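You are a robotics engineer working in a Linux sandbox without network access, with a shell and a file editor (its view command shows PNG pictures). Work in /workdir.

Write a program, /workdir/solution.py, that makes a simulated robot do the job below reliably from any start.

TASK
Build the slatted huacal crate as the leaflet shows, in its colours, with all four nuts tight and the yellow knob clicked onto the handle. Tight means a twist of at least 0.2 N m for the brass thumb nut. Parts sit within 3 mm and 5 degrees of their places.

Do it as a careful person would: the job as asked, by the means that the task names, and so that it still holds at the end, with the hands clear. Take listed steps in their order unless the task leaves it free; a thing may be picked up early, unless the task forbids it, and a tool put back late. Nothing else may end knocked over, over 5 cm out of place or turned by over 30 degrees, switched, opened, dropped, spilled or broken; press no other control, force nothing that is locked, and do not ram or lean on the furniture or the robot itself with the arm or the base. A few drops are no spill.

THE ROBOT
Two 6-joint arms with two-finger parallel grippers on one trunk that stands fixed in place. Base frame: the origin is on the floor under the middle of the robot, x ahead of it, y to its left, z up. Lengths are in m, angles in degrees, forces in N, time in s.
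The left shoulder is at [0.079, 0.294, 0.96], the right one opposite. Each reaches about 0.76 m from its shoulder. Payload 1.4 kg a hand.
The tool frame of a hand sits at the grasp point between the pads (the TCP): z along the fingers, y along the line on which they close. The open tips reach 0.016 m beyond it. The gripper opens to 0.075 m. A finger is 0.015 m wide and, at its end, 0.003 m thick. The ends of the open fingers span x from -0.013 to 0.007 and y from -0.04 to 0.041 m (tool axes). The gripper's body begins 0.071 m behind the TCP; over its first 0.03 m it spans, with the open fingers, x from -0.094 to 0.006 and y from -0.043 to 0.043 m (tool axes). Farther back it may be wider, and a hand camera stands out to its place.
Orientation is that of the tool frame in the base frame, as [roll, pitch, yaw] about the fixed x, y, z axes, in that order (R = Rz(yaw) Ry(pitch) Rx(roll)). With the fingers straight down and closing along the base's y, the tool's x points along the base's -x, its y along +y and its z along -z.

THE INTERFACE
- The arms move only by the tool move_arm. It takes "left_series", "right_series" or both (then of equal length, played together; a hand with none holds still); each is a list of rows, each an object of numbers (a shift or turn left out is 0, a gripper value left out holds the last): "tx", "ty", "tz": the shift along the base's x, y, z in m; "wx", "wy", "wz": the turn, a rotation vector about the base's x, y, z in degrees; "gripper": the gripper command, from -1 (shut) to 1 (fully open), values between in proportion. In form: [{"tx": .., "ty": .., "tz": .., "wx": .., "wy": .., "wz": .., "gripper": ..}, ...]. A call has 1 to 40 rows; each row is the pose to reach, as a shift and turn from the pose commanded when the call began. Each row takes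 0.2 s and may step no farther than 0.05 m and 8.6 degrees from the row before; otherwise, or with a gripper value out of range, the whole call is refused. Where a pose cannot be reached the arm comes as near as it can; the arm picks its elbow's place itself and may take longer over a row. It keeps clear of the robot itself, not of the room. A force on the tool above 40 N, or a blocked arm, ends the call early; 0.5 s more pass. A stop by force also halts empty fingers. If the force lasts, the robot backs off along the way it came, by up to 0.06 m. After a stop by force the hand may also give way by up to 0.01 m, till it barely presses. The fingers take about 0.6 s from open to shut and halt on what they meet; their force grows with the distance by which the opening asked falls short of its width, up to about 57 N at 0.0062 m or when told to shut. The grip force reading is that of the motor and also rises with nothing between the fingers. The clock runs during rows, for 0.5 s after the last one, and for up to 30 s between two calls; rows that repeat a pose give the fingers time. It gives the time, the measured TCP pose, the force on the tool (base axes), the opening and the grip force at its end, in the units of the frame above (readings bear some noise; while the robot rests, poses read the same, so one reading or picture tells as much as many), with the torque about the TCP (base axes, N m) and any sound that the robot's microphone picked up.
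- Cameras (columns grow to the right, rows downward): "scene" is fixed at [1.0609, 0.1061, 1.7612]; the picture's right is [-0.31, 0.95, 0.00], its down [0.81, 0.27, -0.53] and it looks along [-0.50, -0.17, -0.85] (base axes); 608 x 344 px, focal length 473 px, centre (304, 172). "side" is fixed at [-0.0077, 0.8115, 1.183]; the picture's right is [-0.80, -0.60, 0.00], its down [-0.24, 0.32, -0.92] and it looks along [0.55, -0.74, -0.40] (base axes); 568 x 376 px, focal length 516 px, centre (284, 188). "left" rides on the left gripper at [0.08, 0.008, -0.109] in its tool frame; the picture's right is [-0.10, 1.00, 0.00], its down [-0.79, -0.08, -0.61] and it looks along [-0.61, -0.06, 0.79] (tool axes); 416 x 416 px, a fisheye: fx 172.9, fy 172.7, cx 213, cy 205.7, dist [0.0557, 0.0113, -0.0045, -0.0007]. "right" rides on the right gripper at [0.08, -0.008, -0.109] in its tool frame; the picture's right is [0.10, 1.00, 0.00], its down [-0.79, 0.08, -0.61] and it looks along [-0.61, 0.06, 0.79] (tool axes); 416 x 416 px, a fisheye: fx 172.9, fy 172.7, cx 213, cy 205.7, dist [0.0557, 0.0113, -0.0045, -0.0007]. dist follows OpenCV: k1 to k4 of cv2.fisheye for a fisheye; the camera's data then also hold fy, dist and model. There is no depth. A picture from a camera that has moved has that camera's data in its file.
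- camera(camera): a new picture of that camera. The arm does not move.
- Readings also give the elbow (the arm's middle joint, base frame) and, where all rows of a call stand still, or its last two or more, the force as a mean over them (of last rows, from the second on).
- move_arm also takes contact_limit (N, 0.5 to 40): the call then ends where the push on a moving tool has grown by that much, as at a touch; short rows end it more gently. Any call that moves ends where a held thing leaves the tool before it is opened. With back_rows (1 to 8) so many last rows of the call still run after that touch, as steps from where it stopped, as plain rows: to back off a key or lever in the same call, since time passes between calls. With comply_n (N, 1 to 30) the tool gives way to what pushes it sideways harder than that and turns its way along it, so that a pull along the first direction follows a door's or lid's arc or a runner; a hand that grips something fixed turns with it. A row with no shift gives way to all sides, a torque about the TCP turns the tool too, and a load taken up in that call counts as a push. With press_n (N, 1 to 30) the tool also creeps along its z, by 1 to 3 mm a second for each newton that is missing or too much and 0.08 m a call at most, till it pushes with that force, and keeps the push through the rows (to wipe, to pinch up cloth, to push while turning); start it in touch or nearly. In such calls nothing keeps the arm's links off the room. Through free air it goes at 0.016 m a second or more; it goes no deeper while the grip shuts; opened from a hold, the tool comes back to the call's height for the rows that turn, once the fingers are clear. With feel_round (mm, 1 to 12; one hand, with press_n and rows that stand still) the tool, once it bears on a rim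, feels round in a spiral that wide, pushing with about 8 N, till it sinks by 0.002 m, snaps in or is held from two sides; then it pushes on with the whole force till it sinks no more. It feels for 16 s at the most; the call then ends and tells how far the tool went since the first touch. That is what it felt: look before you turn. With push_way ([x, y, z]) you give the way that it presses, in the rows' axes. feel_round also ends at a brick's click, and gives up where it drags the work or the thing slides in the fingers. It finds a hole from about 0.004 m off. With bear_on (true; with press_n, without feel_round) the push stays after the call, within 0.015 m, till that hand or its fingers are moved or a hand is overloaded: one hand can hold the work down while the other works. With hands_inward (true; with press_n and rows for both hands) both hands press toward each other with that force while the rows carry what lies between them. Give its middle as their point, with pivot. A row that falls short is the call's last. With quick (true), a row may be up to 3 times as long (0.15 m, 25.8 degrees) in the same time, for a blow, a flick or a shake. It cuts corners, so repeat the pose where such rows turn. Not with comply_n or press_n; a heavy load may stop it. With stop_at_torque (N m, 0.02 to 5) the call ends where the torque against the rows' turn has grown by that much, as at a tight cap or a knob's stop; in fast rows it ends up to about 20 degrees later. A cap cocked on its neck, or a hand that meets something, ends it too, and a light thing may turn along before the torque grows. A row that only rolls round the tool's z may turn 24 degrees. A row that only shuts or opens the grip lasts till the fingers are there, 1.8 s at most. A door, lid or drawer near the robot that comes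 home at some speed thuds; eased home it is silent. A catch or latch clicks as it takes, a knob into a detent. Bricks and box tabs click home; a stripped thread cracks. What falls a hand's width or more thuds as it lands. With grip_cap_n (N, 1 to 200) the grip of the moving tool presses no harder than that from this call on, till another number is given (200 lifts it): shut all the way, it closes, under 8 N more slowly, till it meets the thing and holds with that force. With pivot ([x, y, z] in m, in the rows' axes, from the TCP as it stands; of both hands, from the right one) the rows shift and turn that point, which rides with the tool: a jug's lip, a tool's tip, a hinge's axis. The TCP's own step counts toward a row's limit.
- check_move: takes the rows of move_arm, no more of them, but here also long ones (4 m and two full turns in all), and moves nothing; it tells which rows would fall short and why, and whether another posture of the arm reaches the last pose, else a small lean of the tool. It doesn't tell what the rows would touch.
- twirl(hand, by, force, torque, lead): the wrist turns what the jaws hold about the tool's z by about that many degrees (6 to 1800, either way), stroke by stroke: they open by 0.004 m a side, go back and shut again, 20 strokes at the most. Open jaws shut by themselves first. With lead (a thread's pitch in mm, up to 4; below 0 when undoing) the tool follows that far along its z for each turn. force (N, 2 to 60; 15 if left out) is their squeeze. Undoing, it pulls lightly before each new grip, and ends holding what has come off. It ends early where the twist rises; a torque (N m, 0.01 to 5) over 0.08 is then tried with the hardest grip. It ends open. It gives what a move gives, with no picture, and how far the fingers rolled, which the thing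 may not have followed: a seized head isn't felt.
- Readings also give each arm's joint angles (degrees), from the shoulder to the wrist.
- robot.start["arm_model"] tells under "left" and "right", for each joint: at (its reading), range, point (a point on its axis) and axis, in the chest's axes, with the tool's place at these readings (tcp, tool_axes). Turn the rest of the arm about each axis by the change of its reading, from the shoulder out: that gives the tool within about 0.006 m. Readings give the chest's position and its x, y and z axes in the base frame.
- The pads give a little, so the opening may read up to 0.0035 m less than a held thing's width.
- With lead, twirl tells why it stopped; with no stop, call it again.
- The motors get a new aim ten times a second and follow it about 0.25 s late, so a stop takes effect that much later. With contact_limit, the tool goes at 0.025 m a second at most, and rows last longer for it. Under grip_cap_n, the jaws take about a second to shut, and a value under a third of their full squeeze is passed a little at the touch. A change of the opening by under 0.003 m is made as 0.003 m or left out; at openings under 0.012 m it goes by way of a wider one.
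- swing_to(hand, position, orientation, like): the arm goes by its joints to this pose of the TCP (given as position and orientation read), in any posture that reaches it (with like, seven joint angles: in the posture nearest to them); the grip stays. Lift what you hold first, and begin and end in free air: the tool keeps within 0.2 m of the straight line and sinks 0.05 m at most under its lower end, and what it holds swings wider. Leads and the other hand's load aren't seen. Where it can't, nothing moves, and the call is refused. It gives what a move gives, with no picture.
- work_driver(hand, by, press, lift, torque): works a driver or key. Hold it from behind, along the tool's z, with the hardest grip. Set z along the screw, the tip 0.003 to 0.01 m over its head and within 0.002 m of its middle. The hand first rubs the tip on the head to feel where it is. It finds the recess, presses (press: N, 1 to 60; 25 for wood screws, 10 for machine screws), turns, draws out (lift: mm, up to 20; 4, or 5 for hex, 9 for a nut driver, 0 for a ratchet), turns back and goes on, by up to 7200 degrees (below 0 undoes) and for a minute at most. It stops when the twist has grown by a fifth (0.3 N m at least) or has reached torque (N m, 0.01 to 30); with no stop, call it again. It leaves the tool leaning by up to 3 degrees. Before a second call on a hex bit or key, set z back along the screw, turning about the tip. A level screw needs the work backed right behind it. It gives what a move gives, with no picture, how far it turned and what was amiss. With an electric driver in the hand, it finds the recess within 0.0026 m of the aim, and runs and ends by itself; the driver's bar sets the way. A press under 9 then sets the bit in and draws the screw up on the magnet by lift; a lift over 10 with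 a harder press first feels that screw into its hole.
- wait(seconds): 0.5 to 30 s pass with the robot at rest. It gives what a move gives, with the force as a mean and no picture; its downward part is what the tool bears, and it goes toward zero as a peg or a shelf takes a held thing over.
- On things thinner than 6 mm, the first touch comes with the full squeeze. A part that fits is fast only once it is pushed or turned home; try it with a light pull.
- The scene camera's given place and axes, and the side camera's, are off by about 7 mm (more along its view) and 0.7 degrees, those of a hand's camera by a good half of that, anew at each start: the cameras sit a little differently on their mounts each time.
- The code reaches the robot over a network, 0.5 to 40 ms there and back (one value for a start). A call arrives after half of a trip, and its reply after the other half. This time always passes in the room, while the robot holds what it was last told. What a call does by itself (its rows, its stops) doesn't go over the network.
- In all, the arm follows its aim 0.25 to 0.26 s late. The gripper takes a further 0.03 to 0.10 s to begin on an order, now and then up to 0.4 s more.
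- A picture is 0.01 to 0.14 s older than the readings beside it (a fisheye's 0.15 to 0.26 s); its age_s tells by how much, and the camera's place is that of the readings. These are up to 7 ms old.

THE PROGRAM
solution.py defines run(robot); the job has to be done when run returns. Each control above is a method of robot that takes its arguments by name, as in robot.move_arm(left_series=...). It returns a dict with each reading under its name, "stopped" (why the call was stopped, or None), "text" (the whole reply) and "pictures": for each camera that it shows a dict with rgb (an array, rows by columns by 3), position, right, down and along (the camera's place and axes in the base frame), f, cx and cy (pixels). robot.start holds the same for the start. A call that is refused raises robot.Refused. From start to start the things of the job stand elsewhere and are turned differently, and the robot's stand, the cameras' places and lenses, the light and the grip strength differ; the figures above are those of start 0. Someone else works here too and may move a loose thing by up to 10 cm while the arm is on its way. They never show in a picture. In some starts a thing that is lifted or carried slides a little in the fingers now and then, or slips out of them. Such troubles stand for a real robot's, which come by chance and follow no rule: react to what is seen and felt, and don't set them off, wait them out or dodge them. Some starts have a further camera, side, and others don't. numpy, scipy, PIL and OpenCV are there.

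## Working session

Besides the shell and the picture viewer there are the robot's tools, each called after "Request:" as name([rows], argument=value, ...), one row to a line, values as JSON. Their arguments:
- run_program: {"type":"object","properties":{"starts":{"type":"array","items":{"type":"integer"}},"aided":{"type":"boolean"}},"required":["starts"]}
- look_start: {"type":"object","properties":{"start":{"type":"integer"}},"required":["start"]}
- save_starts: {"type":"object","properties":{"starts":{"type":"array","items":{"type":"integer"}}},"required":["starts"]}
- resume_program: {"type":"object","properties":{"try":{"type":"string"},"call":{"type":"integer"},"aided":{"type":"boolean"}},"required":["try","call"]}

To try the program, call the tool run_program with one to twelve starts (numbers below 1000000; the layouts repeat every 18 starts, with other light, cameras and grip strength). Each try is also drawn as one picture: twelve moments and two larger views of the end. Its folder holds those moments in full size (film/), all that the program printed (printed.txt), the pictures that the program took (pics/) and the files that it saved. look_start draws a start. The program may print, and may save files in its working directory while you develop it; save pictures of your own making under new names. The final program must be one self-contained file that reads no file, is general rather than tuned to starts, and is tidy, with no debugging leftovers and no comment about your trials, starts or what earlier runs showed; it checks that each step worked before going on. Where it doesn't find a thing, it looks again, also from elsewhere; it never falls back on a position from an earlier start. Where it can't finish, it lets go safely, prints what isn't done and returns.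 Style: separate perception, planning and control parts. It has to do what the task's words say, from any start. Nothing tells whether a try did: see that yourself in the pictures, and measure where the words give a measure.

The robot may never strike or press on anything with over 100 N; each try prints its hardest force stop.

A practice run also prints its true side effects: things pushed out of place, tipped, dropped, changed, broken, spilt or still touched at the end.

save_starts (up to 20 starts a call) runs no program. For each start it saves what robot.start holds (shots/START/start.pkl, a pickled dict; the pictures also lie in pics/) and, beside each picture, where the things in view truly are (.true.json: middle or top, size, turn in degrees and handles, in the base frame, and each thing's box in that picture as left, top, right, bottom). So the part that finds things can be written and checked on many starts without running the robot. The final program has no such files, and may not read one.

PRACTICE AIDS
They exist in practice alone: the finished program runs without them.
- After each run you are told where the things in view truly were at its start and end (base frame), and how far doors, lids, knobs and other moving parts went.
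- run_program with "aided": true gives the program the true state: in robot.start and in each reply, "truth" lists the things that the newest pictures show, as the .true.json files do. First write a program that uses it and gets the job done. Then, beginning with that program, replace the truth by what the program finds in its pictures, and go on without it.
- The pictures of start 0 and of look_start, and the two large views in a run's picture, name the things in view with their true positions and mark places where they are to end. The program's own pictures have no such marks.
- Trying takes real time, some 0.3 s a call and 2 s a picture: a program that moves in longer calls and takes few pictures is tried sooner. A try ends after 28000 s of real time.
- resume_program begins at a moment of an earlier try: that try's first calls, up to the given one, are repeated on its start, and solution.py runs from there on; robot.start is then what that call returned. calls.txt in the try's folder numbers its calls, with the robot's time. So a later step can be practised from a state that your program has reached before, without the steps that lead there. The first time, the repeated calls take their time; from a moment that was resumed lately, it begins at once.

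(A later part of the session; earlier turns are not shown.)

```bash
cd /workdir; cat src/e_detect.py src/f_world.py
```

```text
# --------------------------------------------------------------------------------------
# Perception: finding parts by their colours
# --------------------------------------------------------------------------------------

# A typical colour, and the spread of log(R/G), log(B/G) and log(brightness) about it.
TINT = {'table': ((98, 128, 121), (0.07, 0.05, 0.3)), 'wood': ((208, 184, 124), (0.06, 0.08, 0.19)),
        'red': ((198, 76, 73), (0.24, 0.1, 0.24)), 'white': ((236, 246, 236), (0.06, 0.06, 0.16)),
        'green': ((84, 166, 92), (0.13, 0.15, 0.24)), 'blue': ((37, 64, 106), (0.12, 0.14, 0.45)),
        'rod': ((126, 88, 58), (0.09, 0.1, 0.28)), 'yellow': ((152, 131, 46), (0.1, 0.25, 0.45))}
CELL = 0.003


@functools.lru_cache(1)
def tint_shares(view):
    """For each tint, how far each pixel belongs to it."""
    def features(rgb):
        c = np.log(rgb + np.float32(8))
        return c[..., 0] - c[..., 1], c[..., 2] - c[..., 1], np.log(rgb.sum(-1) / 3 + 1)

    seen, likeness = features(view.rgb), {}
    for name, (colour, spreads) in TINT.items():
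        plain, bright = (features(np.minimum(np.float32(colour) * k, view.ceiling)) for k in (1.0, 1.25))
        lows, highs = np.minimum(plain, bright), np.maximum(plain, bright)
        highs[2] = plain[2]
        likeness[name] = np.exp(-0.5 * sum(((f - np.clip(f, low, high)) / np.float32(spread)) ** 2
                                           for f, low, high, spread in zip(seen, lows, highs, spreads)))
    total = sum(likeness.values()) + np.float32(0.004)
    return {name: value / total for name, value in likeness.items()}


def grid(xs, ys):
    return [(x, y) for x in xs for y in ys]


def stencil(kind):
    """A lying part's tint and height, points that should show that tint, and points around that should not."""
    if kind == 'floor':
        x, y = POST_X + DECK_RIM, POST_Y + DECK_RIM
        inside = grid(np.linspace(0.01 - x, x - 0.01, 8), np.linspace(0.01 - y, y - 0.01, 5))
        outside = grid(np.linspace(-x, x, 8), (y + 0.012, -y - 0.012)) + grid((x + 0.012, -x - 0.012), np.linspace(-y, y, 6))
        return 'wood', DECK_TOP, inside, outside
    if kind in ROUND:
        ring = np.array([(math.cos(a), math.sin(a)) for a in np.arange(10) * math.pi / 5])
        return 'yellow', NUT_H, 0.008 * ring, 0.024 * ring
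    if kind == 'rod':
        end = ROD_L / 2 - 0.007
        inside = grid(np.linspace(-end, end, 14), (0,)) + grid((-end,), (0.007, -0.007))
        outside = grid(np.linspace(0.03 - end, end - 0.04, 6), (0.016, -0.016)) + grid((end, end - 0.01), (0.011, -0.011))
        return 'rod', ROD_Z + 0.002, inside, outside + grid((end + 0.018, -end - 0.022), (0, 0))
    if kind == 'rest':
        end = REST_L / 2 - 0.008
        outside = grid(np.linspace(-end, end, 6), (0.03, -0.03)) + grid((end + 0.022, -end - 0.022), (0.014, -0.014))
        return 'wood', 0.008, grid(np.linspace(-end, end, 10), (0.014, -0.014)), outside
    half = POST_Y if kind in ('short', 'blue') else POST_X
    inside = grid(np.linspace(0.01 - half, half - 0.01, 10), (0.004, -0.004)) + grid((half + 0.007, -half - 0.007), (0.005, -0.005))
    sides = (half, half - 0.015, 0.015 - half, -half) if kind == 'blue' else np.linspace(-half, half, 6)
    outside = grid(sides, (0.021, -0.021)) + grid((half + 0.024, -half - 0.024), (0.005, 0, -0.005))
    return 'wood' if kind == 'short' else kind, SLAT_H, inside, outside


def sightings(view, kind, reach, least=0.45):
    """Rough poses, best first, at which the picture looks like a part of this kind on the table."""
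    tint, height, inside, outside = stencil(kind)
    xs, ys = (a[np.abs(a - c) < reach + 0.13]
              for a, c in zip((np.arange(0.05, 0.98, CELL), np.arange(-0.92, 0.92, CELL)), view.pose[:2, 3]))
    x, y = np.meshgrid(xs, ys, indexing='ij')
    uv = view.pixels(np.stack([x, y, np.full(x.shape, TABLE_Z + height)], -1))
    seen = view.sees(uv).astype(np.float32)
    share = view.sample(uv, tint_shares(view)[tint]) * seen
    near = np.hypot(x - view.pose[0, 3], y - view.pose[1, 3]) < reach
    size, stride = (25, 3) if kind == 'floor' else (11, 2) if kind == 'rest' else (5, 1)
    chosen = near & (cv2.blur(share, (size, size)) > (0.3 if kind in ('rod', 'rest') else 0.45))
    centres = np.argwhere(chosen)
    centres = centres[(centres % stride == 0).all(1) & (centres.sum(1) % 2 == 0)]
    if not len(centres):
        return []
    pad = 50
    share, unseen = np.pad(share, pad), np.pad(1 - seen, pad, constant_values=1)
    spoil, width = (1.2 * share + 0.4 * unseen).ravel(), share.shape[1]
    yaws = np.radians(np.arange(0, 1 if kind in ROUND else 360 if kind == 'rod' else 180, 5))
    places = (centres + pad) @ (width, 1)
    scores = np.zeros((len(yaws), len(centres)))
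    for row, yaw in zip(scores, yaws):
        a, b = (np.rint(np.array(p) @ rot_z(yaw)[:2, :2].T / CELL).astype(int) @ (width, 1) for p in (inside, outside))
        row[:] = (share.ravel()[places + a[:, None]] + 0.3 * unseen.ravel()[places + a[:, None]]).mean(0)
        hopeful = row > least
        row[hopeful] -= spoil[places[hopeful] + b[:, None]].mean(0)
    best, found = scores.max(0), []
    room = (0.1, 0.1) if kind == 'floor' else (0.018, 0.018) if kind in ROUND else (0.06, 0.016)
    while best.max() > least and len(found) < KIT[kind] + 4:
        k = best.argmax()
        T = pose((xs[centres[k, 0]], ys[centres[k, 1]], TABLE_Z), rot_z(yaws[scores[:, k].argmax()]))
        found.append(T)
        best[(np.abs((centres - centres[k]) * CELL @ T[:2, :2]) < room).all(1)] = 0
    return found


def looks_right(view, body, others):
    """Whether the body shows its own colour, its holes are dark and, lying loose, it has the table around it."""
    tint, height, inside, outside = stencil(body.kind)
    eye = view.pose[:3, 3]

    def visible(points, owner):
        uv = view.pixels(apply(body.pose, points))
        return uv[view.sees(uv) & (cast(eye, view.rays(uv), [body] + others)[3] == owner)]

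    def level(points, z):
        return np.column_stack([points, np.full(len(points), z)])

    def mean(uv, image, default):
        return view.sample(uv, image).mean() if len(uv) else default

    shares, luma = tint_shares(view), view.rgb @ LUMA
    own = visible(level(inside, height), 0)
    if len(own) < 0.4 * len(inside) or mean(own, shares[tint], 0) < 0.5:
        return False
    if mean(visible(level(1.15 * np.array(outside), 0), -1), shares['table'], 1) < 0.35:
        return False
    holes = [centre for centre, axis, _ in body.shape.holes if axis[2]]
    if body.kind == 'knob':
        return mean(visible([(0, 0, KNOB_H + KNOB_CAP_H)], 0), luma, 0) > 0.93 * mean(own, luma, 0)
    return not holes or mean(visible(holes, 0), luma, math.inf) < 0.88 * max(mean(own, luma, 0), 90 * (tint == 'blue'))


def overlap(a, b):
    """Whether two lying parts would take up the same room."""
    if {a.kind, b.kind} == {'rod', 'rest'}:
        return False
    for one, other in ((a, b), (b, a)):
        points = apply(inv(other.pose) @ one.pose, np.pad(stencil(one.kind)[2], ((0, 0), (0, 1))))
        if (np.abs(points[:, :2]) < np.abs(other.shape.edges[:, :2]).max(0)).all(1).mean() > 0.25:
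            return True
    return False


def find(view, kinds, known=(), reach=0.42):
    """The parts of these kinds that lie on the table in this view, apart from the known ones."""
    rated = []
    for kind in kinds:
        for T in sightings(view, kind, reach):
            body = Body(kind, T).may_slide(0.008, 0.08)
            if not any(overlap(body, other) for other in known):
                matched, expected = fit(view, [body], reaches=(6, 3, 2, 1.5), others=known).agreement()
                if matched[0] > max(0.5 * expected[0], 12):
                    rated.append((matched[0] * (matched[0] / expected[0]) ** 2, body))
    found = []
    for _, body in sorted(rated, key=lambda pair: -pair[0]):
        if not any(overlap(body, other) for other in found) and looks_right(view, body, found + list(known)):
            found.append(body)
    return found


def rough_slats(view):
    """The floor and the slats that a view clearly shows, free to follow its camera over the table."""
    found = []
    for kind in dict.fromkeys(('floor',) + LAYERS):
        for T in sightings(view, kind, 0.35, 0.6)[:KIT[kind]]:
            body = Body(kind, T).may_slide(0.05, 0.15)
            if not any(overlap(body, other) for other in found):
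                found.append(body)
    return found


def hues(rgb):
    """The number of the table's or slats' colour that each colour is nearest to, whatever its brightness."""
    def chroma(c):
        c = np.log(np.asarray(c, np.float32) + 8)
        return c[..., ::2] - c[..., 1:2]

    known = chroma([TINT[name][0] for name in ('table', 'wood', 'red', 'white', 'green', 'blue')])
    return ((chroma(rgb)[..., None, :] - known) ** 2).sum(-1).argmin(-1)


def hue_scores(view, body, steps):
    """How well the body and the table round it show their colours if it has slid by each of these steps (x, y, yaw)."""
    eye, corners = view.pose[:3, 3], body.shape.edges[:, :3]
    low, high = corners.min(0) - (0.025, 0.025, 0.01), corners.max(0) + (0.025, 0.025, 0)
    rays = unit(apply(body.pose, np.random.default_rng(0).uniform(low, high, (500, 3))) - eye)
    depth, _, colour, _ = cast(eye, rays, [body])
    points = eye + depth[:, None] * rays - body.position
    near = norm(points[:, :2], axis=1) < body.shape.radius + 0.08
    points, expected = points[near], hues(colour[near])
    picture, scores = np.where(view.usable, hues(view.rgb), -1), []
    for part in np.array_split(steps, 1 + len(steps) // 400):
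        xy = placed(part, points)
        uv = view.pixels(np.dstack([xy, np.broadcast_to(points[:, 2], xy.shape[:2])]) + body.position)
        column, row = np.moveaxis(np.clip(np.rint(uv).astype(int), 0, np.array(picture.shape[::-1]) - 1), -1, 0)
        seen = picture[row, column]
        scores.append(((seen == expected).sum(1) + 10) / ((seen >= 0).sum(1) + 30))
    return np.concatenate(scores)


def relocate(view, body):
    """The pose, up to a hand's width and more from where it was, at which a body best shows its colours."""
    copy = Body(body.kind, body.pose, body.shape)
    for distance, angle, count in ((0.13, 0.45, 11), (0.03, 0.2, 5), (0.008, 0.06, 3)):
        shifts = np.linspace(-distance, distance, 2 * count + 1)
        steps = np.stack(np.meshgrid(shifts, shifts, np.linspace(-angle, angle, 7)), -1).reshape(-1, 3)
        x, y, yaw = steps[(hue_scores(view, copy, steps) - 0.2 * norm(steps * (1, 1, 0.1), axis=1)).argmax()]
        copy.pose = displaced(copy.pose, np.array([x, y, 0, 0, 0, yaw]))
    return copy


# --------------------------------------------------------------------------------------
# Perception: calibration and the map of the table
# --------------------------------------------------------------------------------------

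MAP_CELL, MAP_CORNER, MAP_SIZE = 0.002, np.array([0.0, -0.9]), (480, 900)


def cells(points):
    """Rows and columns of the map under these points."""
    ij = np.rint((np.asarray(points)[..., :2] - MAP_CORNER) / MAP_CELL).astype(int)
    return np.clip(ij[..., 0], 0, MAP_SIZE[0] - 1), np.clip(ij[..., 1], 0, MAP_SIZE[1] - 1)


def disc(radius):
    n = round(radius / MAP_CELL)
    return (np.hypot(*np.mgrid[-n:n + 1, -n:n + 1]) < n + 0.5).astype(np.uint8)


def draw_heights(heights, body):
    """Raise a map of heights over the table to the body's top."""
    corners = np.array([(x, y, z) for x in (1, -1) for y in (1, -1) for z in (1, -1)])
    ring = np.arange(12) * math.pi / 6
    solids = [centre + half * corners for centre, half, _ in body.shape.boxes]
    for centre, axis, radius, half, *_ in body.shape.cylinders:
        u = np.roll(np.abs(axis), 1)
        rim = centre + radius * (np.outer(np.cos(ring), u) + np.outer(np.sin(ring), np.cross(axis, u)))
        solids.append(np.vstack([rim + half * axis, rim - half * axis]))
    for solid in solids:
        points = apply(body.pose, solid)
        i, j = cells(points)
        window = heights[i.min():i.max() + 1, j.min():j.max() + 1]
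        patch = np.zeros(window.shape, np.float32)
        outline = cv2.convexHull(np.column_stack([j - j.min(), i - i.min()]).astype(np.int32))
        np.maximum(window, cv2.fillConvexPoly(patch, outline, float(points[:, 2].max() - TABLE_Z)), out=window)
    return heights


def height_map(bodies):
    heights = np.zeros(MAP_SIZE, np.float32)
    for body in bodies:
        draw_heights(heights, body)
    return heights


class Shot:
    """A survey picture, the arm's joints when it was taken, and the parts found in it."""

    def __init__(self, hand):
        self.hand, self.joints, self.view, self.found = hand, hand.joints, hand.view(), []


class Calibration:
    """The errors of both arms, found from survey shots."""

    DOUBT = np.repeat([0.004, 0.006, 0.035], (3, 3, 6))
    PLAY = np.repeat([0.0007, 0.002], 3)

    def __init__(self, hands, shots):
        self.hands, self.shots = hands, shots
        self.doubt, self.play = np.tile(self.DOUBT, len(hands)), np.tile(self.PLAY, len(shots))
        self.errors = np.concatenate([hand.model.errors for hand in hands])

    def cameras(self, errors):
        for hand, own in zip(self.hands, errors.reshape(len(self.hands), -1)):
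            hand.model.set_errors(own.copy())
        return [shot.hand.model.tool(shot.joints) @ shot.hand.mount for shot in self.shots]

    def _solve(self, misfit):
        self.errors = least_squares(lambda e: np.r_[misfit(self.cameras(e)), e / self.doubt], self.errors,
                                    loss='soft_l1', x_scale=self.doubt, ftol=1e-3, max_nfev=20).x
        for shot, T in zip(self.shots, self.cameras(self.errors)):
            shot.view.pose = T

    def by_edges(self, shown, reaches):
        """From the edges of the given bodies in each shot."""
        def steps(starts, ends):
            return np.concatenate([own_step(A, B) for A, B in zip(starts, ends)])

        views = [shot.view for shot in self.shots]
        before = self.cameras(self.errors)
        moves = np.array([steps(before, self.cameras(self.errors + change)) for change in np.diag(self.doubt)])
        fit_views(views, shown, moves.T @ moves + np.diag(self.play ** 2), reaches)
        self._solve(lambda cameras: steps(cameras, [view.pose for view in views]) / self.play)

    def by_pairs(self, gate):
        """From the places of parts that were found in two shots."""
        shots = self.shots
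        pairs = [(i, j, a, b) for i, one in enumerate(shots) for j, other in enumerate(shots[:i])
                 for a in one.found for b in other.found if same_part(a, b, 0.12 if KIT[a.kind] == 1 else gate)]
        sighted = [(i, body) for i, shot in enumerate(shots) for body in shot.found]
        taken_by, bodies = [i for i, _ in sighted], [body for _, body in sighted]
        first, second = ([bodies.index(pair[k]) for pair in pairs] for k in (2, 3))
        before = np.array([shot.view.pose for shot in shots])
        rays = np.array([apply(inv(before[i]), body.position) for i, body in sighted])

        def places(cameras):
            T = np.array(cameras)[taken_by]
            d = np.einsum('nij,nj->ni', T[:, :3, :3], rays)
            return T[:, :3, 3] + d * (TABLE_Z - T[:, 2, 3:]) / d[:, 2:]

        def misfit(cameras):
            p = places(cameras)
            return np.r_[(p[first] - p[second])[:, :2].ravel() / 0.003, (np.array(cameras) - before)[:, 2].ravel() / 0.01]

        self._solve(misfit)
        for (i, body), place in zip(sighted, places([shot.view.pose for shot in shots])):
            body.pose = pose(place, rot_z(yaw_of(shots[i].view.pose @ inv(before[i]) @ body.pose)))


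def same_part(a, b, distance):
    turn = wrap(yaw_of(a.pose) - yaw_of(b.pose), math.pi)
    return a.kind == b.kind and norm(a.position - b.position) < distance and (a.kind in ROUND or abs(turn) < 0.2)


def merge_findings(shots, known=()):
    """One body for each part: the nearest sighting of those that most shots agree on."""
    sighted = sorted(((norm(body.position - shot.view.pose[:3, 3]), body) for shot in shots for body in shot.found),
                     key=lambda pair: pair[0])
    groups = []
    for distance, body in sighted:
        group = next((g for g in groups if same_part(g[0], body, 0.015)), None)
        if group is None:
            groups.append([body, 1 / distance])
        else:
            group[1] += 1 / distance
    bodies = list(known)
    for body, _ in sorted(groups, key=lambda g: (g[0].kind not in ('floor', 'rod'), -g[1])):
        if sum(b.kind == body.kind for b in bodies) < KIT[body.kind] and not any(overlap(body, b) for b in bodies):
            bodies.append(body)
    return bodies[len(known):]


def table_maps(views, bodies):
    """Where the table is, and where something stands on it that is no part of the kit."""
    step = 3
    i, j = np.mgrid[:MAP_SIZE[0]:step, :MAP_SIZE[1]:step] + (step - 1) / 2
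    points = np.stack([i * MAP_CELL + MAP_CORNER[0], j * MAP_CELL + MAP_CORNER[1], np.full(i.shape, TABLE_Z)], -1)
    bare = np.zeros(i.shape, np.uint8)
    for view in views:
        uv = view.pixels(points)
        near = norm(points - view.pose[:3, 3], axis=-1) < 0.55
        bare |= near & view.sees(uv) & (view.sample(uv, tint_shares(view)['table']) > 0.7)
    bare = cv2.resize(cv2.morphologyEx(bare, cv2.MORPH_OPEN, np.ones((3, 3))), MAP_SIZE[::-1], interpolation=cv2.INTER_NEAREST)
    table = cv2.fillConvexPoly(np.zeros_like(bare), cv2.convexHull(cv2.findNonZero(bare)), 1)
    parts = cv2.dilate((height_map(bodies) > 0).astype(np.uint8), disc(0.012))
    return table > 0, cv2.morphologyEx(table & ~(bare | parts) & 1, cv2.MORPH_OPEN, disc(0.02)) > 0


# --------------------------------------------------------------------------------------
# Perception: keeping track of the parts
# --------------------------------------------------------------------------------------

POSTS = np.array([(x, y, 0.0) for x in (POST_X, -POST_X) for y in (POST_Y, -POST_Y)])
HALF_TURN = pose(rotation=rot_z(math.pi))


def slat_places(layer):
    """The two places of a layer's slats on the floor."""
    z = DECK_TOP + layer * SLAT_H
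    if layer % 2:
        return [pose((0, y, z)) for y in (POST_Y, -POST_Y)]
    return [pose((x, 0, z), rot_z(math.pi / 2)) for x in (POST_X, -POST_X)]


class Crate(Body):
    """The floor with all that has been put on it."""

    def add(self, kind, place):
        self.parts.append((kind, place))
        self.shape = self.shape.joined(SHAPES[kind], place)

    def take_off(self, place, within):
        kept = [part for part in self.parts if norm(part[1][:3, 3] - place[:3, 3]) > within]
        self.parts, self.shape = [], SHAPES['floor']
        for part in kept:
            self.add(*part)

    def place_of(self, kind):
        return [place for own, place in self.parts if own == kind]

    def free(self, places):
        return [T for T in places if all(norm(T[:3, 3] - taken[:3, 3]) > 0.005 for _, taken in self.parts)]


class Scene:
    """What is believed to be where, checked against every new picture."""

    def __init__(self, bodies, table, clutter):
        self.crate = Crate('floor', next(b.pose for b in bodies if b.kind == 'floor'))
        self.loose = [b for b in bodies if b.kind != 'floor']
        self.table, self.clutter = table, clutter

    @property
    def bodies(self):
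        return [self.crate] + self.loose

    def of_kind(self, kind):
        return [b for b in self.loose if b.kind == kind]

    def missing(self):
        kinds = [b.kind for b in self.bodies] + [kind for kind, _ in self.crate.parts]
        return [kind for kind in KIT if kinds.count(kind) < KIT[kind]]

    def look(self, hand, focus=None):
        """Fix the hand's pose by the parts in view, and their poses and that of its load by the hand."""
        view = hand.view()
        expected, load = view.pose.copy(), [body for body, _ in hand.load]
        for _ in range(2):
            view.pose = expected.copy()
            near = [b for b in self.bodies if b not in load
                    and (b is focus or norm(b.position - expected[:3, 3]) < 0.3 + b.shape.radius)]
            doubtful = self._fit_all(view, near, load, focus)
            if not any([self._look_for(view, body, matched) for body, matched in doubtful]):
                break
        hand.correct(view.pose @ inv(expected))
        log('    look', hand.robot.n, (own_step(expected, view.pose)[:3] * 1e3).round(1), np.degrees(norm(own_step(expected, view.pose)[3:])).round(2), self.note)  # dev
        if load:
            self._look_at_load(hand, view, near)
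        for body in find(view, self.missing(), self.bodies, 0.33):
            if body.kind in self.missing():
                log('      found', body.kind, body.position)  # dev
                self.loose.append(body)
        return view

    def _fit_all(self, view, bodies, load, focus):
        """Returns the bodies that fit badly. Round parts are too small to tell where the camera is."""
        for body in bodies:
            body.may_slide(*((0.005, 0.05) if body in (focus, self.crate) else (0.001, 0.01)))
        doubtful = []
        self.note = ''  # dev
        for is_round, camera_doubt in ((False, (0.002, 0.007)), (True, (0, 0))):
            group = [b for b in bodies if (b.kind in ROUND) == is_round]
            if group:
                others = load + [b for b in bodies if b not in group]
                for body, matched, shown in zip(group, *fit(view, group, camera_doubt, (7, 4, 2.5, 1.5, 1.5), others).agreement()):
                    if shown >= 14 and matched < shown * (0.33 if body.parts else 0.75 if body is focus else 0.45):
                        doubtful.append((body, matched))
                    self.note += ' %s%s%d/%d' % ('*' * (body is focus), body.kind[:3], matched, shown) if body in (focus, self.crate) or body in dict(doubtful) else ''  # dev
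        return doubtful

    def _look_at_load(self, hand, view, others):
        """The load may sit a little along the fingers from where it was gripped, or have slid or tipped between them."""
        body, hold = hand.load[0]
        others = others + [b for b, _ in hand.load[1:]]
        across, upright = np.abs(hold[1, :3]) > 0.7, np.array([False, False, True])

        def attempt(doubt, slide=0.0, tip=0.0):
            body.pose, body.doubt = hand.tool @ pose(rotation=rot_y(tip)) @ hold @ pose((slide, 0, 0)), doubt
            edges = fit(view, [body], (0, 0), (6, 4, 2.5, 1.5, 1.5), others, Outline if body.kind == 'nut' else Edges)
            return *(count[0] for count in edges.agreement()), body.pose

        tight = np.r_[np.where(across, 0.0005, np.where(upright, 0.0003, 0.002)), 0, 0, 0 if body.kind in ROUND else 0.008]
        loose = np.r_[np.where(across, 0.0005, 0.003), np.where(across, 0.05, 0.008)]
        best = attempt(np.array([0.0005, 0.0007, 0.002, 0, 0.015, 0.008]) if body.kind == 'rod' else tight)
        first = best  # dev
        for slide, tip in ((0, 0), (0.008, 0), (-0.008, 0), (0, 0.1), (0, -0.1), (0.016, 0), (-0.016, 0), (0, 0.2), (0, -0.2)):
            if best[0] < 0.7 * best[1]:
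                best = max(best, attempt(loose, slide, tip), key=lambda result: result[0] if result is best else 0.8 * result[0] - 2)
        log('      load %d/%d %d/%d' % (*first[:2], *best[:2]), (own_step(hand.tool @ hold, best[2])[:3] * 1e3).round(1), np.degrees(own_step(hand.tool @ hold, best[2])[3:]).round(1))  # dev
        change = inv(hand.tool) @ best[2] @ inv(hold) if best[0] >= 0.4 * best[1] else np.eye(4)
        hand.carry([(b, change @ T) for b, T in hand.load])

    def _look_for(self, view, body, matched):
        """A part doesn't look as it should: True if it turns out to have been moved, or to be gone from there."""
        others = [b for b in self.bodies if b is not body]
        if body.parts:
            found, needed = [relocate(view, body).may_slide(0.008, 0.08)], 1.4 * matched + 15
            fit(view, found, reaches=(7, 4), others=others)
        else:
            found, needed = find(view, [body.kind], others, 0.35), 1.15 * matched
        found = [b for b in found if fit(view, [b], reaches=(2, 1.5), others=others).agreement()[0][0] > needed]
        if found:
            log('      refound', body.kind, body.position, [b.position for b in found])  # dev
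            T = min(found, key=lambda b: norm(b.position - body.position)).pose
            body.pose = T if body.kind == 'rod' or T[:3, 0] @ body.pose[:3, 0] > 0 else T @ HALF_TURN
        elif body is not self.crate and bare_share(view, body, others) > 0.4:
            self.loose.remove(body)
            log('      gone', body.kind, body.position)  # dev
        return bool(found) or body not in self.bodies


def bare_share(view, body, others):
    """How much of where the body would be seen shows the table instead."""
    _, height, inside, _ = stencil(body.kind)
    uv = view.pixels(apply(body.pose, np.column_stack([inside, np.full(len(inside), height)])))
    uv = uv[view.sees(uv) & (cast(view.pose[:3, 3], view.rays(uv), [body] + others)[3] == 0)]
    return view.sample(uv, tint_shares(view)['table']).mean() if len(uv) > 3 else math.nan
```

```bash
cd /workdir; cat src/g_plan.py
```

```text
# --------------------------------------------------------------------------------------
# Planning: room for the hand
# --------------------------------------------------------------------------------------

JOINT_MARGIN = math.radians(5)
CLEARANCES = ((0.002, 0.0), (0.006, 0.004), (0.014, 0.012))
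SHOULDER_BAR = ((0.0, -0.46), (0.168, 0.46), 0.87)
HOVER = 0.045


class Setback(Exception):
    """A step didn't go as planned. Looking again and planning anew may mend it."""


def spread(a, b, spacing):
    a, b = np.asarray(a, float), np.asarray(b, float)
    return np.linspace(a, b, 1 + math.ceil(norm(b - a) / spacing))


@functools.lru_cache(None)
def hand_points(opening):
    """Points on the underside of the hand, and which of the clearances each one needs."""
    finger = np.array([(7, 23, -60), (7, 11, -26), (7, 6.3, -14), (7, 2.8, 6), (7, 1, 14), (4.5, 0.5, 16), (-5, 0.5, 16),
                       (-14, 2.8, 6), (-31, 6.3, -14), (-41, 11, -26), (-56, 19, -44), (-94, 23, -56)]) / 1000
    outer = np.vstack([spread(a, b, 0.005) for a, b in zip(finger, finger[1:])])
    points = fingers(np.vstack([spread(p * (1, 0, 1), p, 0.007) for p in outer]), opening)
    for y in np.linspace(-0.045, 0.045, 10):
        points += [spread((-0.094, y, -0.06), (0.008, y, -0.06), 0.009), spread((0.008, y, -0.06), (0.008, y, -0.087), 0.009)]
    for a in np.linspace(-1.6, 1.6, 9):
        x, y = 0.029 * math.cos(a) - 0.044, 0.029 * math.sin(a)
        points.append(spread((x, y, -0.09), (x, y, -0.2), 0.01))
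    for y in (-0.008, 0.008):
        points.append(spread((-0.015, 0, -0.107), (0.075, y, -0.107), 0.007))
        points.append(np.mgrid[-1:2, -1:2, -1:2].reshape(3, -1).T * 0.011 @ rot_y(-0.66).T + (0.086, y, -0.117))
    points = np.vstack(points)
    return points, (points[:, 2] < -0.012).astype(int)


def outline_points(shape):
    """Points along all edges of a shape and under its cylinders."""
    below = [spread(c - half * axis, c + half * axis, 0.006) - r * UP * (1 - abs(axis[2])) for c, axis, r, half, *_ in shape.cylinders]
    return np.vstack([shape.edges[::2, :3], *below])


class Room:
    """Heights of all that stands on the table, widened by each of the clearances."""

    def __init__(self, scene, without=(), more=()):
        heights = height_map([b for b in scene.bodies if b not in without] + list(more))
        heights[scene.clutter] = np.maximum(heights[scene.clutter], 0.2)
        rows, columns = cells(SHOULDER_BAR[:2])
        heights[slice(*rows), slice(*columns)] = SHOULDER_BAR[2] - TABLE_Z
        self.heights = np.array([cv2.dilate(heights, disc(aside)) + TABLE_Z + above for aside, above in CLEARANCES])

    def clear(self, poses, points, levels):
        p = np.einsum('...ij,nj->...ni', poses[..., :3, :3], points, optimize=True) + poses[..., None, :3, 3]
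        return (p[..., 2] >= self.heights[(np.minimum(levels, len(CLEARANCES) - 1), *cells(p))]).all(-1)

    def fits_hand(self, poses, opening, roomier=0):
        points, levels = hand_points(round(opening, 3))
        return self.clear(poses, points, levels + roomier)


def backed(poses, distance):
    """Tool poses drawn back, between straight up and along the fingers."""
    poses = np.array(poses)
    poses[..., :3, 3] += distance * unit(UP - poses[..., :3, 2])
    return poses


def reach_costs(model, poses):
    """Zero for poses well within the arm's range, infinite for those outside it."""
    margin = model.margin(poses)
    return np.where(margin > JOINT_MARGIN, np.maximum(0, 1 - margin / 0.4), np.inf)


def raised(model, T, height):
    """The nearest pose within reach that is at least this high and turned the same way."""
    outward = rot_z(model.bearing(T[:3, 3]))[:, 0]
    for shift in sorted(np.arange(-0.16, 0.1, 0.02), key=abs):
        candidate = shifted(T, outward * shift + UP * max(0.0, height - T[2, 3]))
        if model.margin(candidate) > JOINT_MARGIN / 2:
            return candidate
    return None


def plan_route(hand, room, goal, opening):
    """The corners of the lowest way to the goal that keeps the hand and its load clear."""
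    model, start = hand.model, hand.tool
    if model.margin(goal) < 0:
        raise Setback('a pose is out of reach')
    load = [apply(hold, outline_points(body.shape)) for body, hold in hand.load]

    def blocked(A, B, roomier):
        path = model.swing(A, B, 0.008)
        clear = room.fits_hand(path, opening, roomier)
        for points in load:
            clear &= room.clear(path, points, min(roomier, 1) * 2)
        return np.sum(~clear)

    options = []
    for height in np.arange(0.79, 1.04, 0.02):
        up, down = raised(model, start, height), raised(model, goal, height)
        if up is not None and down is not None and not blocked(up, down, 2):
            options.append((blocked(start, up, 0) + blocked(down, goal, 0), len(options), [up, down, goal]))
            if options[-1][0] == 0:
                break
    if not options:
        raise Setback('there is no free way')
    return min(options)[2]


# --------------------------------------------------------------------------------------
# Planning: grasps
# --------------------------------------------------------------------------------------

TIP_CORNERS = np.array([(0.007, 0, 0.014), (0.0045, 0, 0.016), (-0.005, 0, 0.016)])
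PAD = np.array([0.0, 0.0, 0.010])
LEANS = (0, 10, 18, 25, 32, 39, 45)


class Grasps:
    """Ways to hold one kind of part: tool poses in its frame, its width there, and a cost for each."""

    def __init__(self, rows):
        self.poses, self.widths, self.costs = (np.array(column) for column in zip(*rows))

    @staticmethod
    def at(x, low, heading, lean):
        """The pads meet the part at x, and the fingertips end this high over its underside."""
        T = hand_pose((0, 0, 0), heading, lean)
        return shifted(T, (x, 0, 0) - apply(T, PAD) * (1, 1, 0) + UP * (low - apply(T, TIP_CORNERS)[:, 2].min()))


def bar_grasps(half, extra_cost=0.0):
    offsets = np.r_[-half - 0.003, np.arange(0.062 - half, -half + 0.008, -0.014), np.arange(0.076 - half, 0.02, 0.014)]
    return [(Grasps.at(end * s, 0.002, 90 - 90 * end, lean), SLAT_W, extra_cost + 8 * abs(s) + abs(lean - 20) / 100)
            for end in (1, -1) for s in offsets for lean in LEANS]


def round_grasps(width, low, leans):
    return [(Grasps.at(0, low, heading, lean), width, abs(lean) / 100) for heading in range(0, 360, 15) for lean in leans]


def kit_grasps():
    grasps = {kind: bar_grasps(POST_X) for kind in ('red', 'white', 'green')}
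    grasps['short'] = bar_grasps(POST_Y)
    grasps['blue'] = [(Grasps.at(0, LUG_TOP - 0.026, heading, lean), LUG_W if heading % 180 else LUG_T, abs(lean - 15) / 100)
                      for heading in (0, 90, 180, 270) for lean in LEANS]
    grasps['nut'] = round_grasps(2 * NUT_R, 0.002, LEANS)
    grasps['knob'] = round_grasps(2 * KNOB_R, 0.0045, (-38, -30, -22) + LEANS)
    grasps['rest'] = [(Grasps.at(x * (REST_L - REST_BLOCK) / 2, 0.003, heading, lean), REST_W, abs(lean - 15) / 100)
                      for x in (1, -1) for heading in (0, 180) for lean in LEANS]
    grasps['rod'] = [(Grasps.at((HEAD_L - ROD_L) / 2 - 0.002, ROD_Z - 0.008, 0, lean), 2 * HEAD_R, abs(lean - 39) / 100) for lean in LEANS]
    return {kind: Grasps(rows) for kind, rows in grasps.items()}


GRASPS = kit_grasps()
PLAY_NARROW, PLAY_WIDE = 0.009, 0.016


def grasp_costs(model, room, poses, widths):
    """What it costs to bring the open fingers to each of these tool poses; infinite where they can't get there."""
    costs = np.maximum(reach_costs(model, poses), reach_costs(model, backed(poses, HOVER)))
    for width in set(widths):
        chosen = np.flatnonzero(np.isfinite(costs) & (widths == width))
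        way = np.array([backed(poses[chosen], d) for d in (0, 0.015, 0.03, HOVER)])
        costs[chosen[~room.fits_hand(way, width + PLAY_NARROW).all(0)]] = np.inf
        costs[chosen] += 0.5 * ~room.fits_hand(way[0], width + PLAY_WIDE) + 0.3 * ~room.fits_hand(way[1], width + PLAY_WIDE, 1)
    return costs


def pick_costs(hand, scene, body):
    grasps = GRASPS[body.kind]
    riders = scene.of_kind('rod') if body.kind == 'rest' else []
    costs = grasp_costs(hand.model, Room(scene, [body] + riders), body.pose @ grasps.poses, grasps.widths)
    return costs + grasps.costs + 5 * max(0.0, hand.model.distance(body.position) - 0.5)


def lowest_release(model, room, seat, grasp, width):
    """How far above its seat a slat held like this has to be let go, and the cost of the way there."""
    top = TABLE_Z + POST_TOP - seat[2, 3]
    lifts = np.r_[np.arange(0, top, 0.003), top + 0.012, top + 0.025]
    poses = np.array([shifted(seat @ grasp, UP * lift) for lift in lifts])
    cost = reach_costs(model, poses[[0, -1]]).max()
    if not np.isfinite(cost):
        return 0.0, cost
    blocked = np.flatnonzero(~room.fits_hand(poses, width + PLAY_NARROW))
    drop = lifts[blocked[-1]] + 0.003 if len(blocked) else 0.0
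    return drop, cost + 40 * drop if drop < min(0.035, top - 0.02) or not len(blocked) else np.inf


NUT_GRIP = Grasps.at(0, 0.004, 0, 18)
NUT_SEATS = [pose(post + UP * (POST_TOP - THREAD)) for post in POSTS]
STARTED_NUTS = [shifted(seat, NUT_TRAVEL * UP) for seat in NUT_SEATS]


def plan_stroke(model, crate, seat, grasp):
    """Places of a nut, 4 degrees apart, in the longest clockwise turn that the arm can make with this grasp."""
    middle = model.bearing(apply(crate.pose, seat[:3, 3])) - yaw_of(crate.pose)
    places = np.array([seat @ pose(rotation=rot_z(middle + a)) for a in np.radians(np.arange(120, -121, -4))])
    margins = [model.margin(pose(lift * UP) @ crate.pose @ places @ grasp) for lift in (0, THREAD + 0.012)]
    reached = np.minimum(*margins) > 0.8 * JOINT_MARGIN
    runs = [list(run) for good, run in itertools.groupby(range(len(places)), reached.__getitem__) if good]
    return places[max(runs, key=len, default=[])]


EYE_HEIGHT, LUG_FACE = DECK_TOP + (len(LAYERS) - 1) * SLAT_H + EYE_Z, POST_X + LUG_T / 2
ROD_SEATS = [turn @ pose((ROD_L / 2 - HEAD_L - LUG_FACE, 0, EYE_HEIGHT - ROD_Z)) for turn in (np.eye(4), HALF_TURN)]
KNOB_SEAT = inv(ROD_SEATS[0]) @ pose((LUG_FACE, 0, EYE_HEIGHT), [(0, 0, 1), (0, -1, 0), (1, 0, 0)])
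SPIGOT = ROD_L - HEAD_L - 2 * LUG_FACE
LUG_GRIPS = [place @ turn @ Grasps.at(0, LUG_TOP - 0.02, 90, lean)
             for place in slat_places(len(LAYERS) - 1) for turn in (np.eye(4), HALF_TURN) for lean in (18, 25, 32)]


def sliding_cost(model, seat, kind, hold, length):
    """What it costs to bring a part to its seat along its axis from this far away."""
    back = leads(kind)[1][:, 2]
    return reach_costs(model, np.array([seat @ pose(gap * back) @ inv(hold) for gap in np.linspace(0, length, 5)])).max()


def round_hold(grasp):
    """The pose of a round part in the tool's frame, turned about its own axis to face as the hand does."""
    return inv(grasp) @ pose(rotation=rot_z(math.atan2(-grasp[0, 1], grasp[1, 1])))


def plan_lug_grasp(hand, scene):
    """A tool pose, in the crate's frame, that takes the nearer lug from outside."""
    poses = scene.crate.pose @ np.array(LUG_GRIPS)
    costs = np.maximum(reach_costs(hand.model, poses), reach_costs(hand.model, backed(poses, HOVER)))
    costs += [10 * hand.model.distance(T[:3, 3]) + T[2, 0] for T in backed(poses, HOVER)]
    if not np.isfinite(costs.min()):
        raise Setback('the crate is out of reach')
    return LUG_GRIPS[costs.argmin()]


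# --------------------------------------------------------------------------------------
# Planning: places to put things down
# --------------------------------------------------------------------------------------

def free_spots(scene, body, without, reserved):
    """Poses on the table at which the body would lie clear of everything and outside the reserved area."""
    taken = (height_map([b for b in scene.bodies if b not in without]) > 0) | scene.clutter | reserved
    taken = cv2.dilate(taken.astype(np.uint8), disc(0.02)) | cv2.dilate((~scene.table).astype(np.uint8), disc(0.014))
    footprint = np.vstack([apply(inv(body.pose) @ b.pose, outline_points(b.shape)) for b in without])
    footprint = np.unique(np.round(footprint * (1, 1, 0) / 0.004), axis=0) * 0.004
    x, y = np.mgrid[0.22:0.64:0.02, -0.64:0.65:0.02].reshape(2, -1)
    centres = np.column_stack([x, y, np.full(len(x), TABLE_Z)])
    centres = centres[taken[cells(centres)] == 0]
    spots = []
    for yaw in np.arange(24) * math.pi / 12:
        R = rot_z(yaw)
        spots += [pose(p, R) for p in centres[~taken[cells(centres[:, None] + footprint @ R.T)].any(1)]]
    return np.array(spots).reshape(-1, 4, 4)


def plan_relay(scene, hands, body, wanted, reserved, ledges=()):
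    """A hand, a grasp and a spot, so that afterwards one of the wanted (hand, tool pose, width) can take the body.

    Where there is no such spot, one that is nearer to a hand that is wanted."""
    grasps = GRASPS[body.kind]
    moved = [body] + (scene.of_kind('rod') if body.kind == 'rest' else [])
    room = Room(scene, moved)
    spots = np.concatenate([free_spots(scene, body, moved, reserved), np.reshape(ledges, (-1, 4, 4))])
    if not len(spots):
        return None
    homes = np.array([hand.model.chain.base[:2] + (0.34, 0) for hand in {hand for hand, _, _ in wanted}])
    away = norm(spots[:, None, :2, 3] - homes, axis=2).min(1)
    onward = np.array([reach_costs(hand.model, spots @ T) for hand, T, _ in wanted])
    must_leave = reserved[cells(apply(body.pose, body.shape.edges[:, :3]))].any()
    progress = must_leave | (away < norm(body.position[:2] - homes, axis=1).min() - 0.04)
    worth = np.minimum(onward.min(0), np.where(progress, 5, np.inf)) + 3 * away + norm(spots[:, :2, 3] - body.position[:2], axis=1)
    options = []
    for hand in hands:
        costs = pick_costs(hand, scene, body)
        for g in np.argsort(costs)[:8]:
            total = costs[g] + worth + reach_costs(hand.model, spots @ grasps.poses[g])
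            options += [(total[s], hand, g, s) for s in np.argsort(total)[:150] if np.isfinite(total[s])]
    for _, hand, g, s in sorted(options, key=lambda option: option[0]):
        takers = [(hand, grasps.poses[g], grasps.widths[g])] + ([wanted[onward[:, s].argmin()]] if np.isfinite(onward[:, s].min()) else [])
        if all(np.isfinite(grasp_costs(h.model, room, (spots[s] @ T)[None], np.array([w]))[0]) for h, T, w in takers):
            return hand, g, spots[s]
    return None


def plan_crate_move(scene, hands, reserved):
    """A hand, its grasp on the handle and a pose, along the handle, at which the crate is out of the reserved area."""
    crate, options = scene.crate, []
    taken = cv2.dilate((height_map(scene.loose) > 0).astype(np.uint8), disc(0.01)) > 0
    taken |= scene.clutter | ~scene.table
    for way in (1, -1):
        for shift in np.arange(0.02, 0.4, 0.01):
            goal = crate.pose @ pose((way * shift, 0, 0))
            under = cells(apply(goal, DECK_OUTLINE))
            if taken[under].any():
                break
            if not reserved[under].any():
                for hand, heading, lean in itertools.product(hands, (0, 180), (0, 10, 18)):
                    grasp = Grasps.at(0, EYE_HEIGHT - 0.009, heading, lean)
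                    poses = np.array([crate.pose @ grasp, goal @ grasp])
                    options.append((5 * shift + reach_costs(hand.model, np.r_[poses, backed(poses, HOVER)]).max(), hand, grasp, goal))
                break
    cost, *move = min(options, key=lambda option: option[0], default=[np.inf])
    if not np.isfinite(cost):
        raise Setback('the crate cannot be moved aside')
    return move


# --------------------------------------------------------------------------------------
# Planning: dragging things over the table
# --------------------------------------------------------------------------------------

POST_GRIP_Z = 0.078


def dragged(states, handles, shifts, gyration, steps=8):
    """States (x, y, yaw) that a thing passes when a point of it is pulled straight and it turns freely about that point."""
    x, y, yaw = np.moveaxis(np.asarray(states, float), -1, 0)
    r = (handles[..., 0] + 1j * handles[..., 1]) * np.exp(1j * yaw)
    point, step = x + 1j * y + r, (shifts[..., 0] + 1j * shifts[..., 1]) / steps
    path = []
    for _ in range(steps):
        turn = (r.conjugate() * step).imag / (gyration ** 2 + np.abs(r) ** 2)
        point, r, yaw = point + step, r * np.exp(1j * turn), yaw + turn
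        path.append(np.stack([(point - r).real, (point - r).imag, yaw], -1))
    return np.stack(path, -2)


def state_of(T):
    return np.array([T[0, 3], T[1, 3], yaw_of(T)])


def pose_of(state):
    return pose((state[0], state[1], TABLE_Z), rot_z(state[2]))


def rim(half_length, half_width):
    corners = [(half_length, half_width, 0), (-half_length, half_width, 0), (-half_length, -half_width, 0), (half_length, -half_width, 0)]
    return np.vstack([spread(a, b, 0.018) for a, b in zip(corners, corners[1:] + corners[:1])])


DECK_OUTLINE = rim(POST_X + DECK_RIM, POST_Y + DECK_RIM)


def station_miss(states, station):
    """How far the floor is from its station, in units of what is allowed."""
    return np.maximum(norm(states[..., :2] - station[:2], axis=-1) / 0.012,
                      np.abs(wrap(states[..., 2] - station[2], math.pi)) / 0.09)


def plan_floor_strokes(scene, hands, station):
    """Series of pulls at the posts that bring the floor to its station, best first: (post, shift, states passed) each."""
    in_the_way = cv2.dilate((height_map(scene.loose) > 0).astype(np.float32), disc(0.004))
    in_the_way += 30 * (scene.clutter | ~scene.table)
    bases = np.array([hand.model.chain.base[:2] for hand in hands])
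    post, angle, length = (a.ravel() for a in np.meshgrid(range(4), np.arange(24) * math.pi / 12, (0.012, 0.025, 0.04, 0.06, 0.09, 0.12, 0.16)))
    shifts = length[:, None] * np.column_stack([np.cos(angle), np.sin(angle)])
    beam, done = [(0.0, state_of(scene.crate.pose), [])], []
    for _ in range(6):
        options = []
        for spent, state, strokes in beam:
            paths = dragged(state, POSTS[post], shifts, 0.1)
            start = placed(state, POSTS)[post]
            reach = np.maximum(*(norm(p[:, None] - bases, axis=2) for p in (start, start + shifts))).min(1)
            cost = spent + 1 + 3 * length + 30 * np.maximum(reach - 0.53, 0) + np.where(reach > 0.58, np.inf, 0)
            cost += 0.1 * in_the_way[cells(placed(paths[:, 1::2], DECK_OUTLINE))].sum((1, 2))
            ends = paths[:, -1]
            left = 25 * norm(ends[:, :2] - station[:2], axis=1) + 2.5 * np.abs(wrap(ends[:, 2] - station[2], math.pi))
            options += [(cost[k] + left[k], cost[k], ends[k], strokes + [(post[k], shifts[k], paths[k])]) for k in np.argsort(cost + left)[:40]]
        options.sort(key=lambda option: option[0])
        done += [o for o in options if station_miss(o[2], station) < 0.7]
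        distinct = {tuple(np.round(o[2] / (0.015, 0.015, 0.12))): o for o in options[::-1] if station_miss(o[2], station) >= 0.7}
        beam = [o[1:] for o in sorted(distinct.values(), key=lambda option: option[0])[:25]]
    return [o[3] for o in sorted(done, key=lambda option: option[0]) + options if np.isfinite(o[0])]


def plan_post_pull(scene, hands, post, shift, states):
    """A hand and its tool pose at the post, from where it can make this pull."""
    point = apply(scene.crate.pose, POSTS[post] + UP * POST_GRIP_Z)
    without_post = cv2.circle(np.ones(MAP_SIZE, np.uint8), tuple(int(c) for c in cells(point)[::-1]), 12, 0, -1) == 0
    rooms = [Room(scene), Room(scene, [scene.crate], [Body('floor', pose_of(states[-1]))])]
    rooms[0].heights[:, without_post] = TABLE_Z + DECK_TOP
    rooms[1].heights[:, np.roll(without_post, np.rint(shift / MAP_CELL).astype(int), (0, 1))] = TABLE_Z + DECK_TOP
    options = []
    for hand in hands:
        bearing = math.degrees(hand.model.bearing(point + np.r_[shift, 0] / 2))
        turns = [(turn, lean) for turn in (0, 20, -20, 40, -40, 60, -60) for lean in (15, 25, 35)]
        poses = np.array([hand_pose(point, bearing + turn, lean) for turn, lean in turns])
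        costs = np.array([abs(turn) / 200 + abs(lean - 25) / 100 for turn, lean in turns]) + hand.model.distance(point)
        for room, moved in zip(rooms, (poses, poses + pose(np.r_[shift, 0]) - np.eye(4))):
            costs += grasp_costs(hand.model, room, moved, np.full(len(poses), 0.02))
        options.append((costs.min(), hand, poses[costs.argmin()]))
    cost, hand, T = min(options, key=lambda option: option[0])
    return (hand, T) if np.isfinite(cost) else None


def plan_finger_drag(scene, hands, body):
    """A hand, its tool pose with the shut fingertips in a hole of a far slat, and a pull that brings the slat nearer."""
    room = Room(scene, [body])
    half = body.shape.holes[0][0][0]
    outline = rim(half + SLAT_END, SLAT_W / 2)
    options = []
    for hand, end in itertools.product(hands, (half, -half)):
        point = apply(body.pose, (end, 0, SLAT_H))
        bearing = hand.model.bearing(point)
        for lean, roll, turn in itertools.product((25, 35, 45, 52, 60), (0, 60, -60, 90, -90), (0, 20, -20)):
            R = hand_pose(point, math.degrees(bearing) + turn, lean)[:3, :3] @ rot_z(math.radians(roll))
            corners = TIP_CORNERS @ R.T
            T = pose(point - corners[corners[:, 2].argmin()], R)
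            cost = float(reach_costs(hand.model, T)) + lean / 100 + abs(roll) / 200 + abs(turn) / 100
            if np.isfinite(cost) and room.fits_hand(np.array([shifted(T, -0.004 * UP), backed(T, 0.02), backed(T, HOVER)]), 0.0).all():
                options.append((cost + 3 * hand.model.distance(point), hand, end, T))
    if not options:
        return None
    _, hand, end, T = min(options, key=lambda option: option[0])
    angle, length = (a.ravel() for a in np.meshgrid(hand.model.bearing(T[:3, 3]) + np.radians(np.arange(110, 251, 10)), np.arange(0.04, 0.17, 0.02)))
    shifts = length[:, None] * np.column_stack([np.cos(angle), np.sin(angle)])
    paths = dragged(state_of(body.pose), np.array([end, 0]), shifts, half / 2)
    crowding = (room.heights[2][cells(placed(paths, outline))] > TABLE_Z + 0.02).mean(2)
    grasps = GRASPS[body.kind]
    costs = 3 * length + 3 * crowding.mean(1) + 10 * crowding[:, -1]
    for k, shift in enumerate(shifts):
        way = line(T, shifted(T, np.r_[shift, 0]), 0.01, 1)
        poses = pose_of(paths[k, -1]) @ grasps.poses
        if room.fits_hand(way, 0.0).all() and np.isfinite(reach_costs(hand.model, way).max()):
            costs[k] += min(3 + 10 * hand.model.distance(way[-1, :3, 3]), (grasps.costs + grasp_costs(hand.model, room, poses, grasps.widths)).min())
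        else:
            costs[k] = np.inf
    k = costs.argmin()
    return (hand, T, np.r_[shifts[k], 0], paths[k, -1]) if np.isfinite(costs[k]) else None
```

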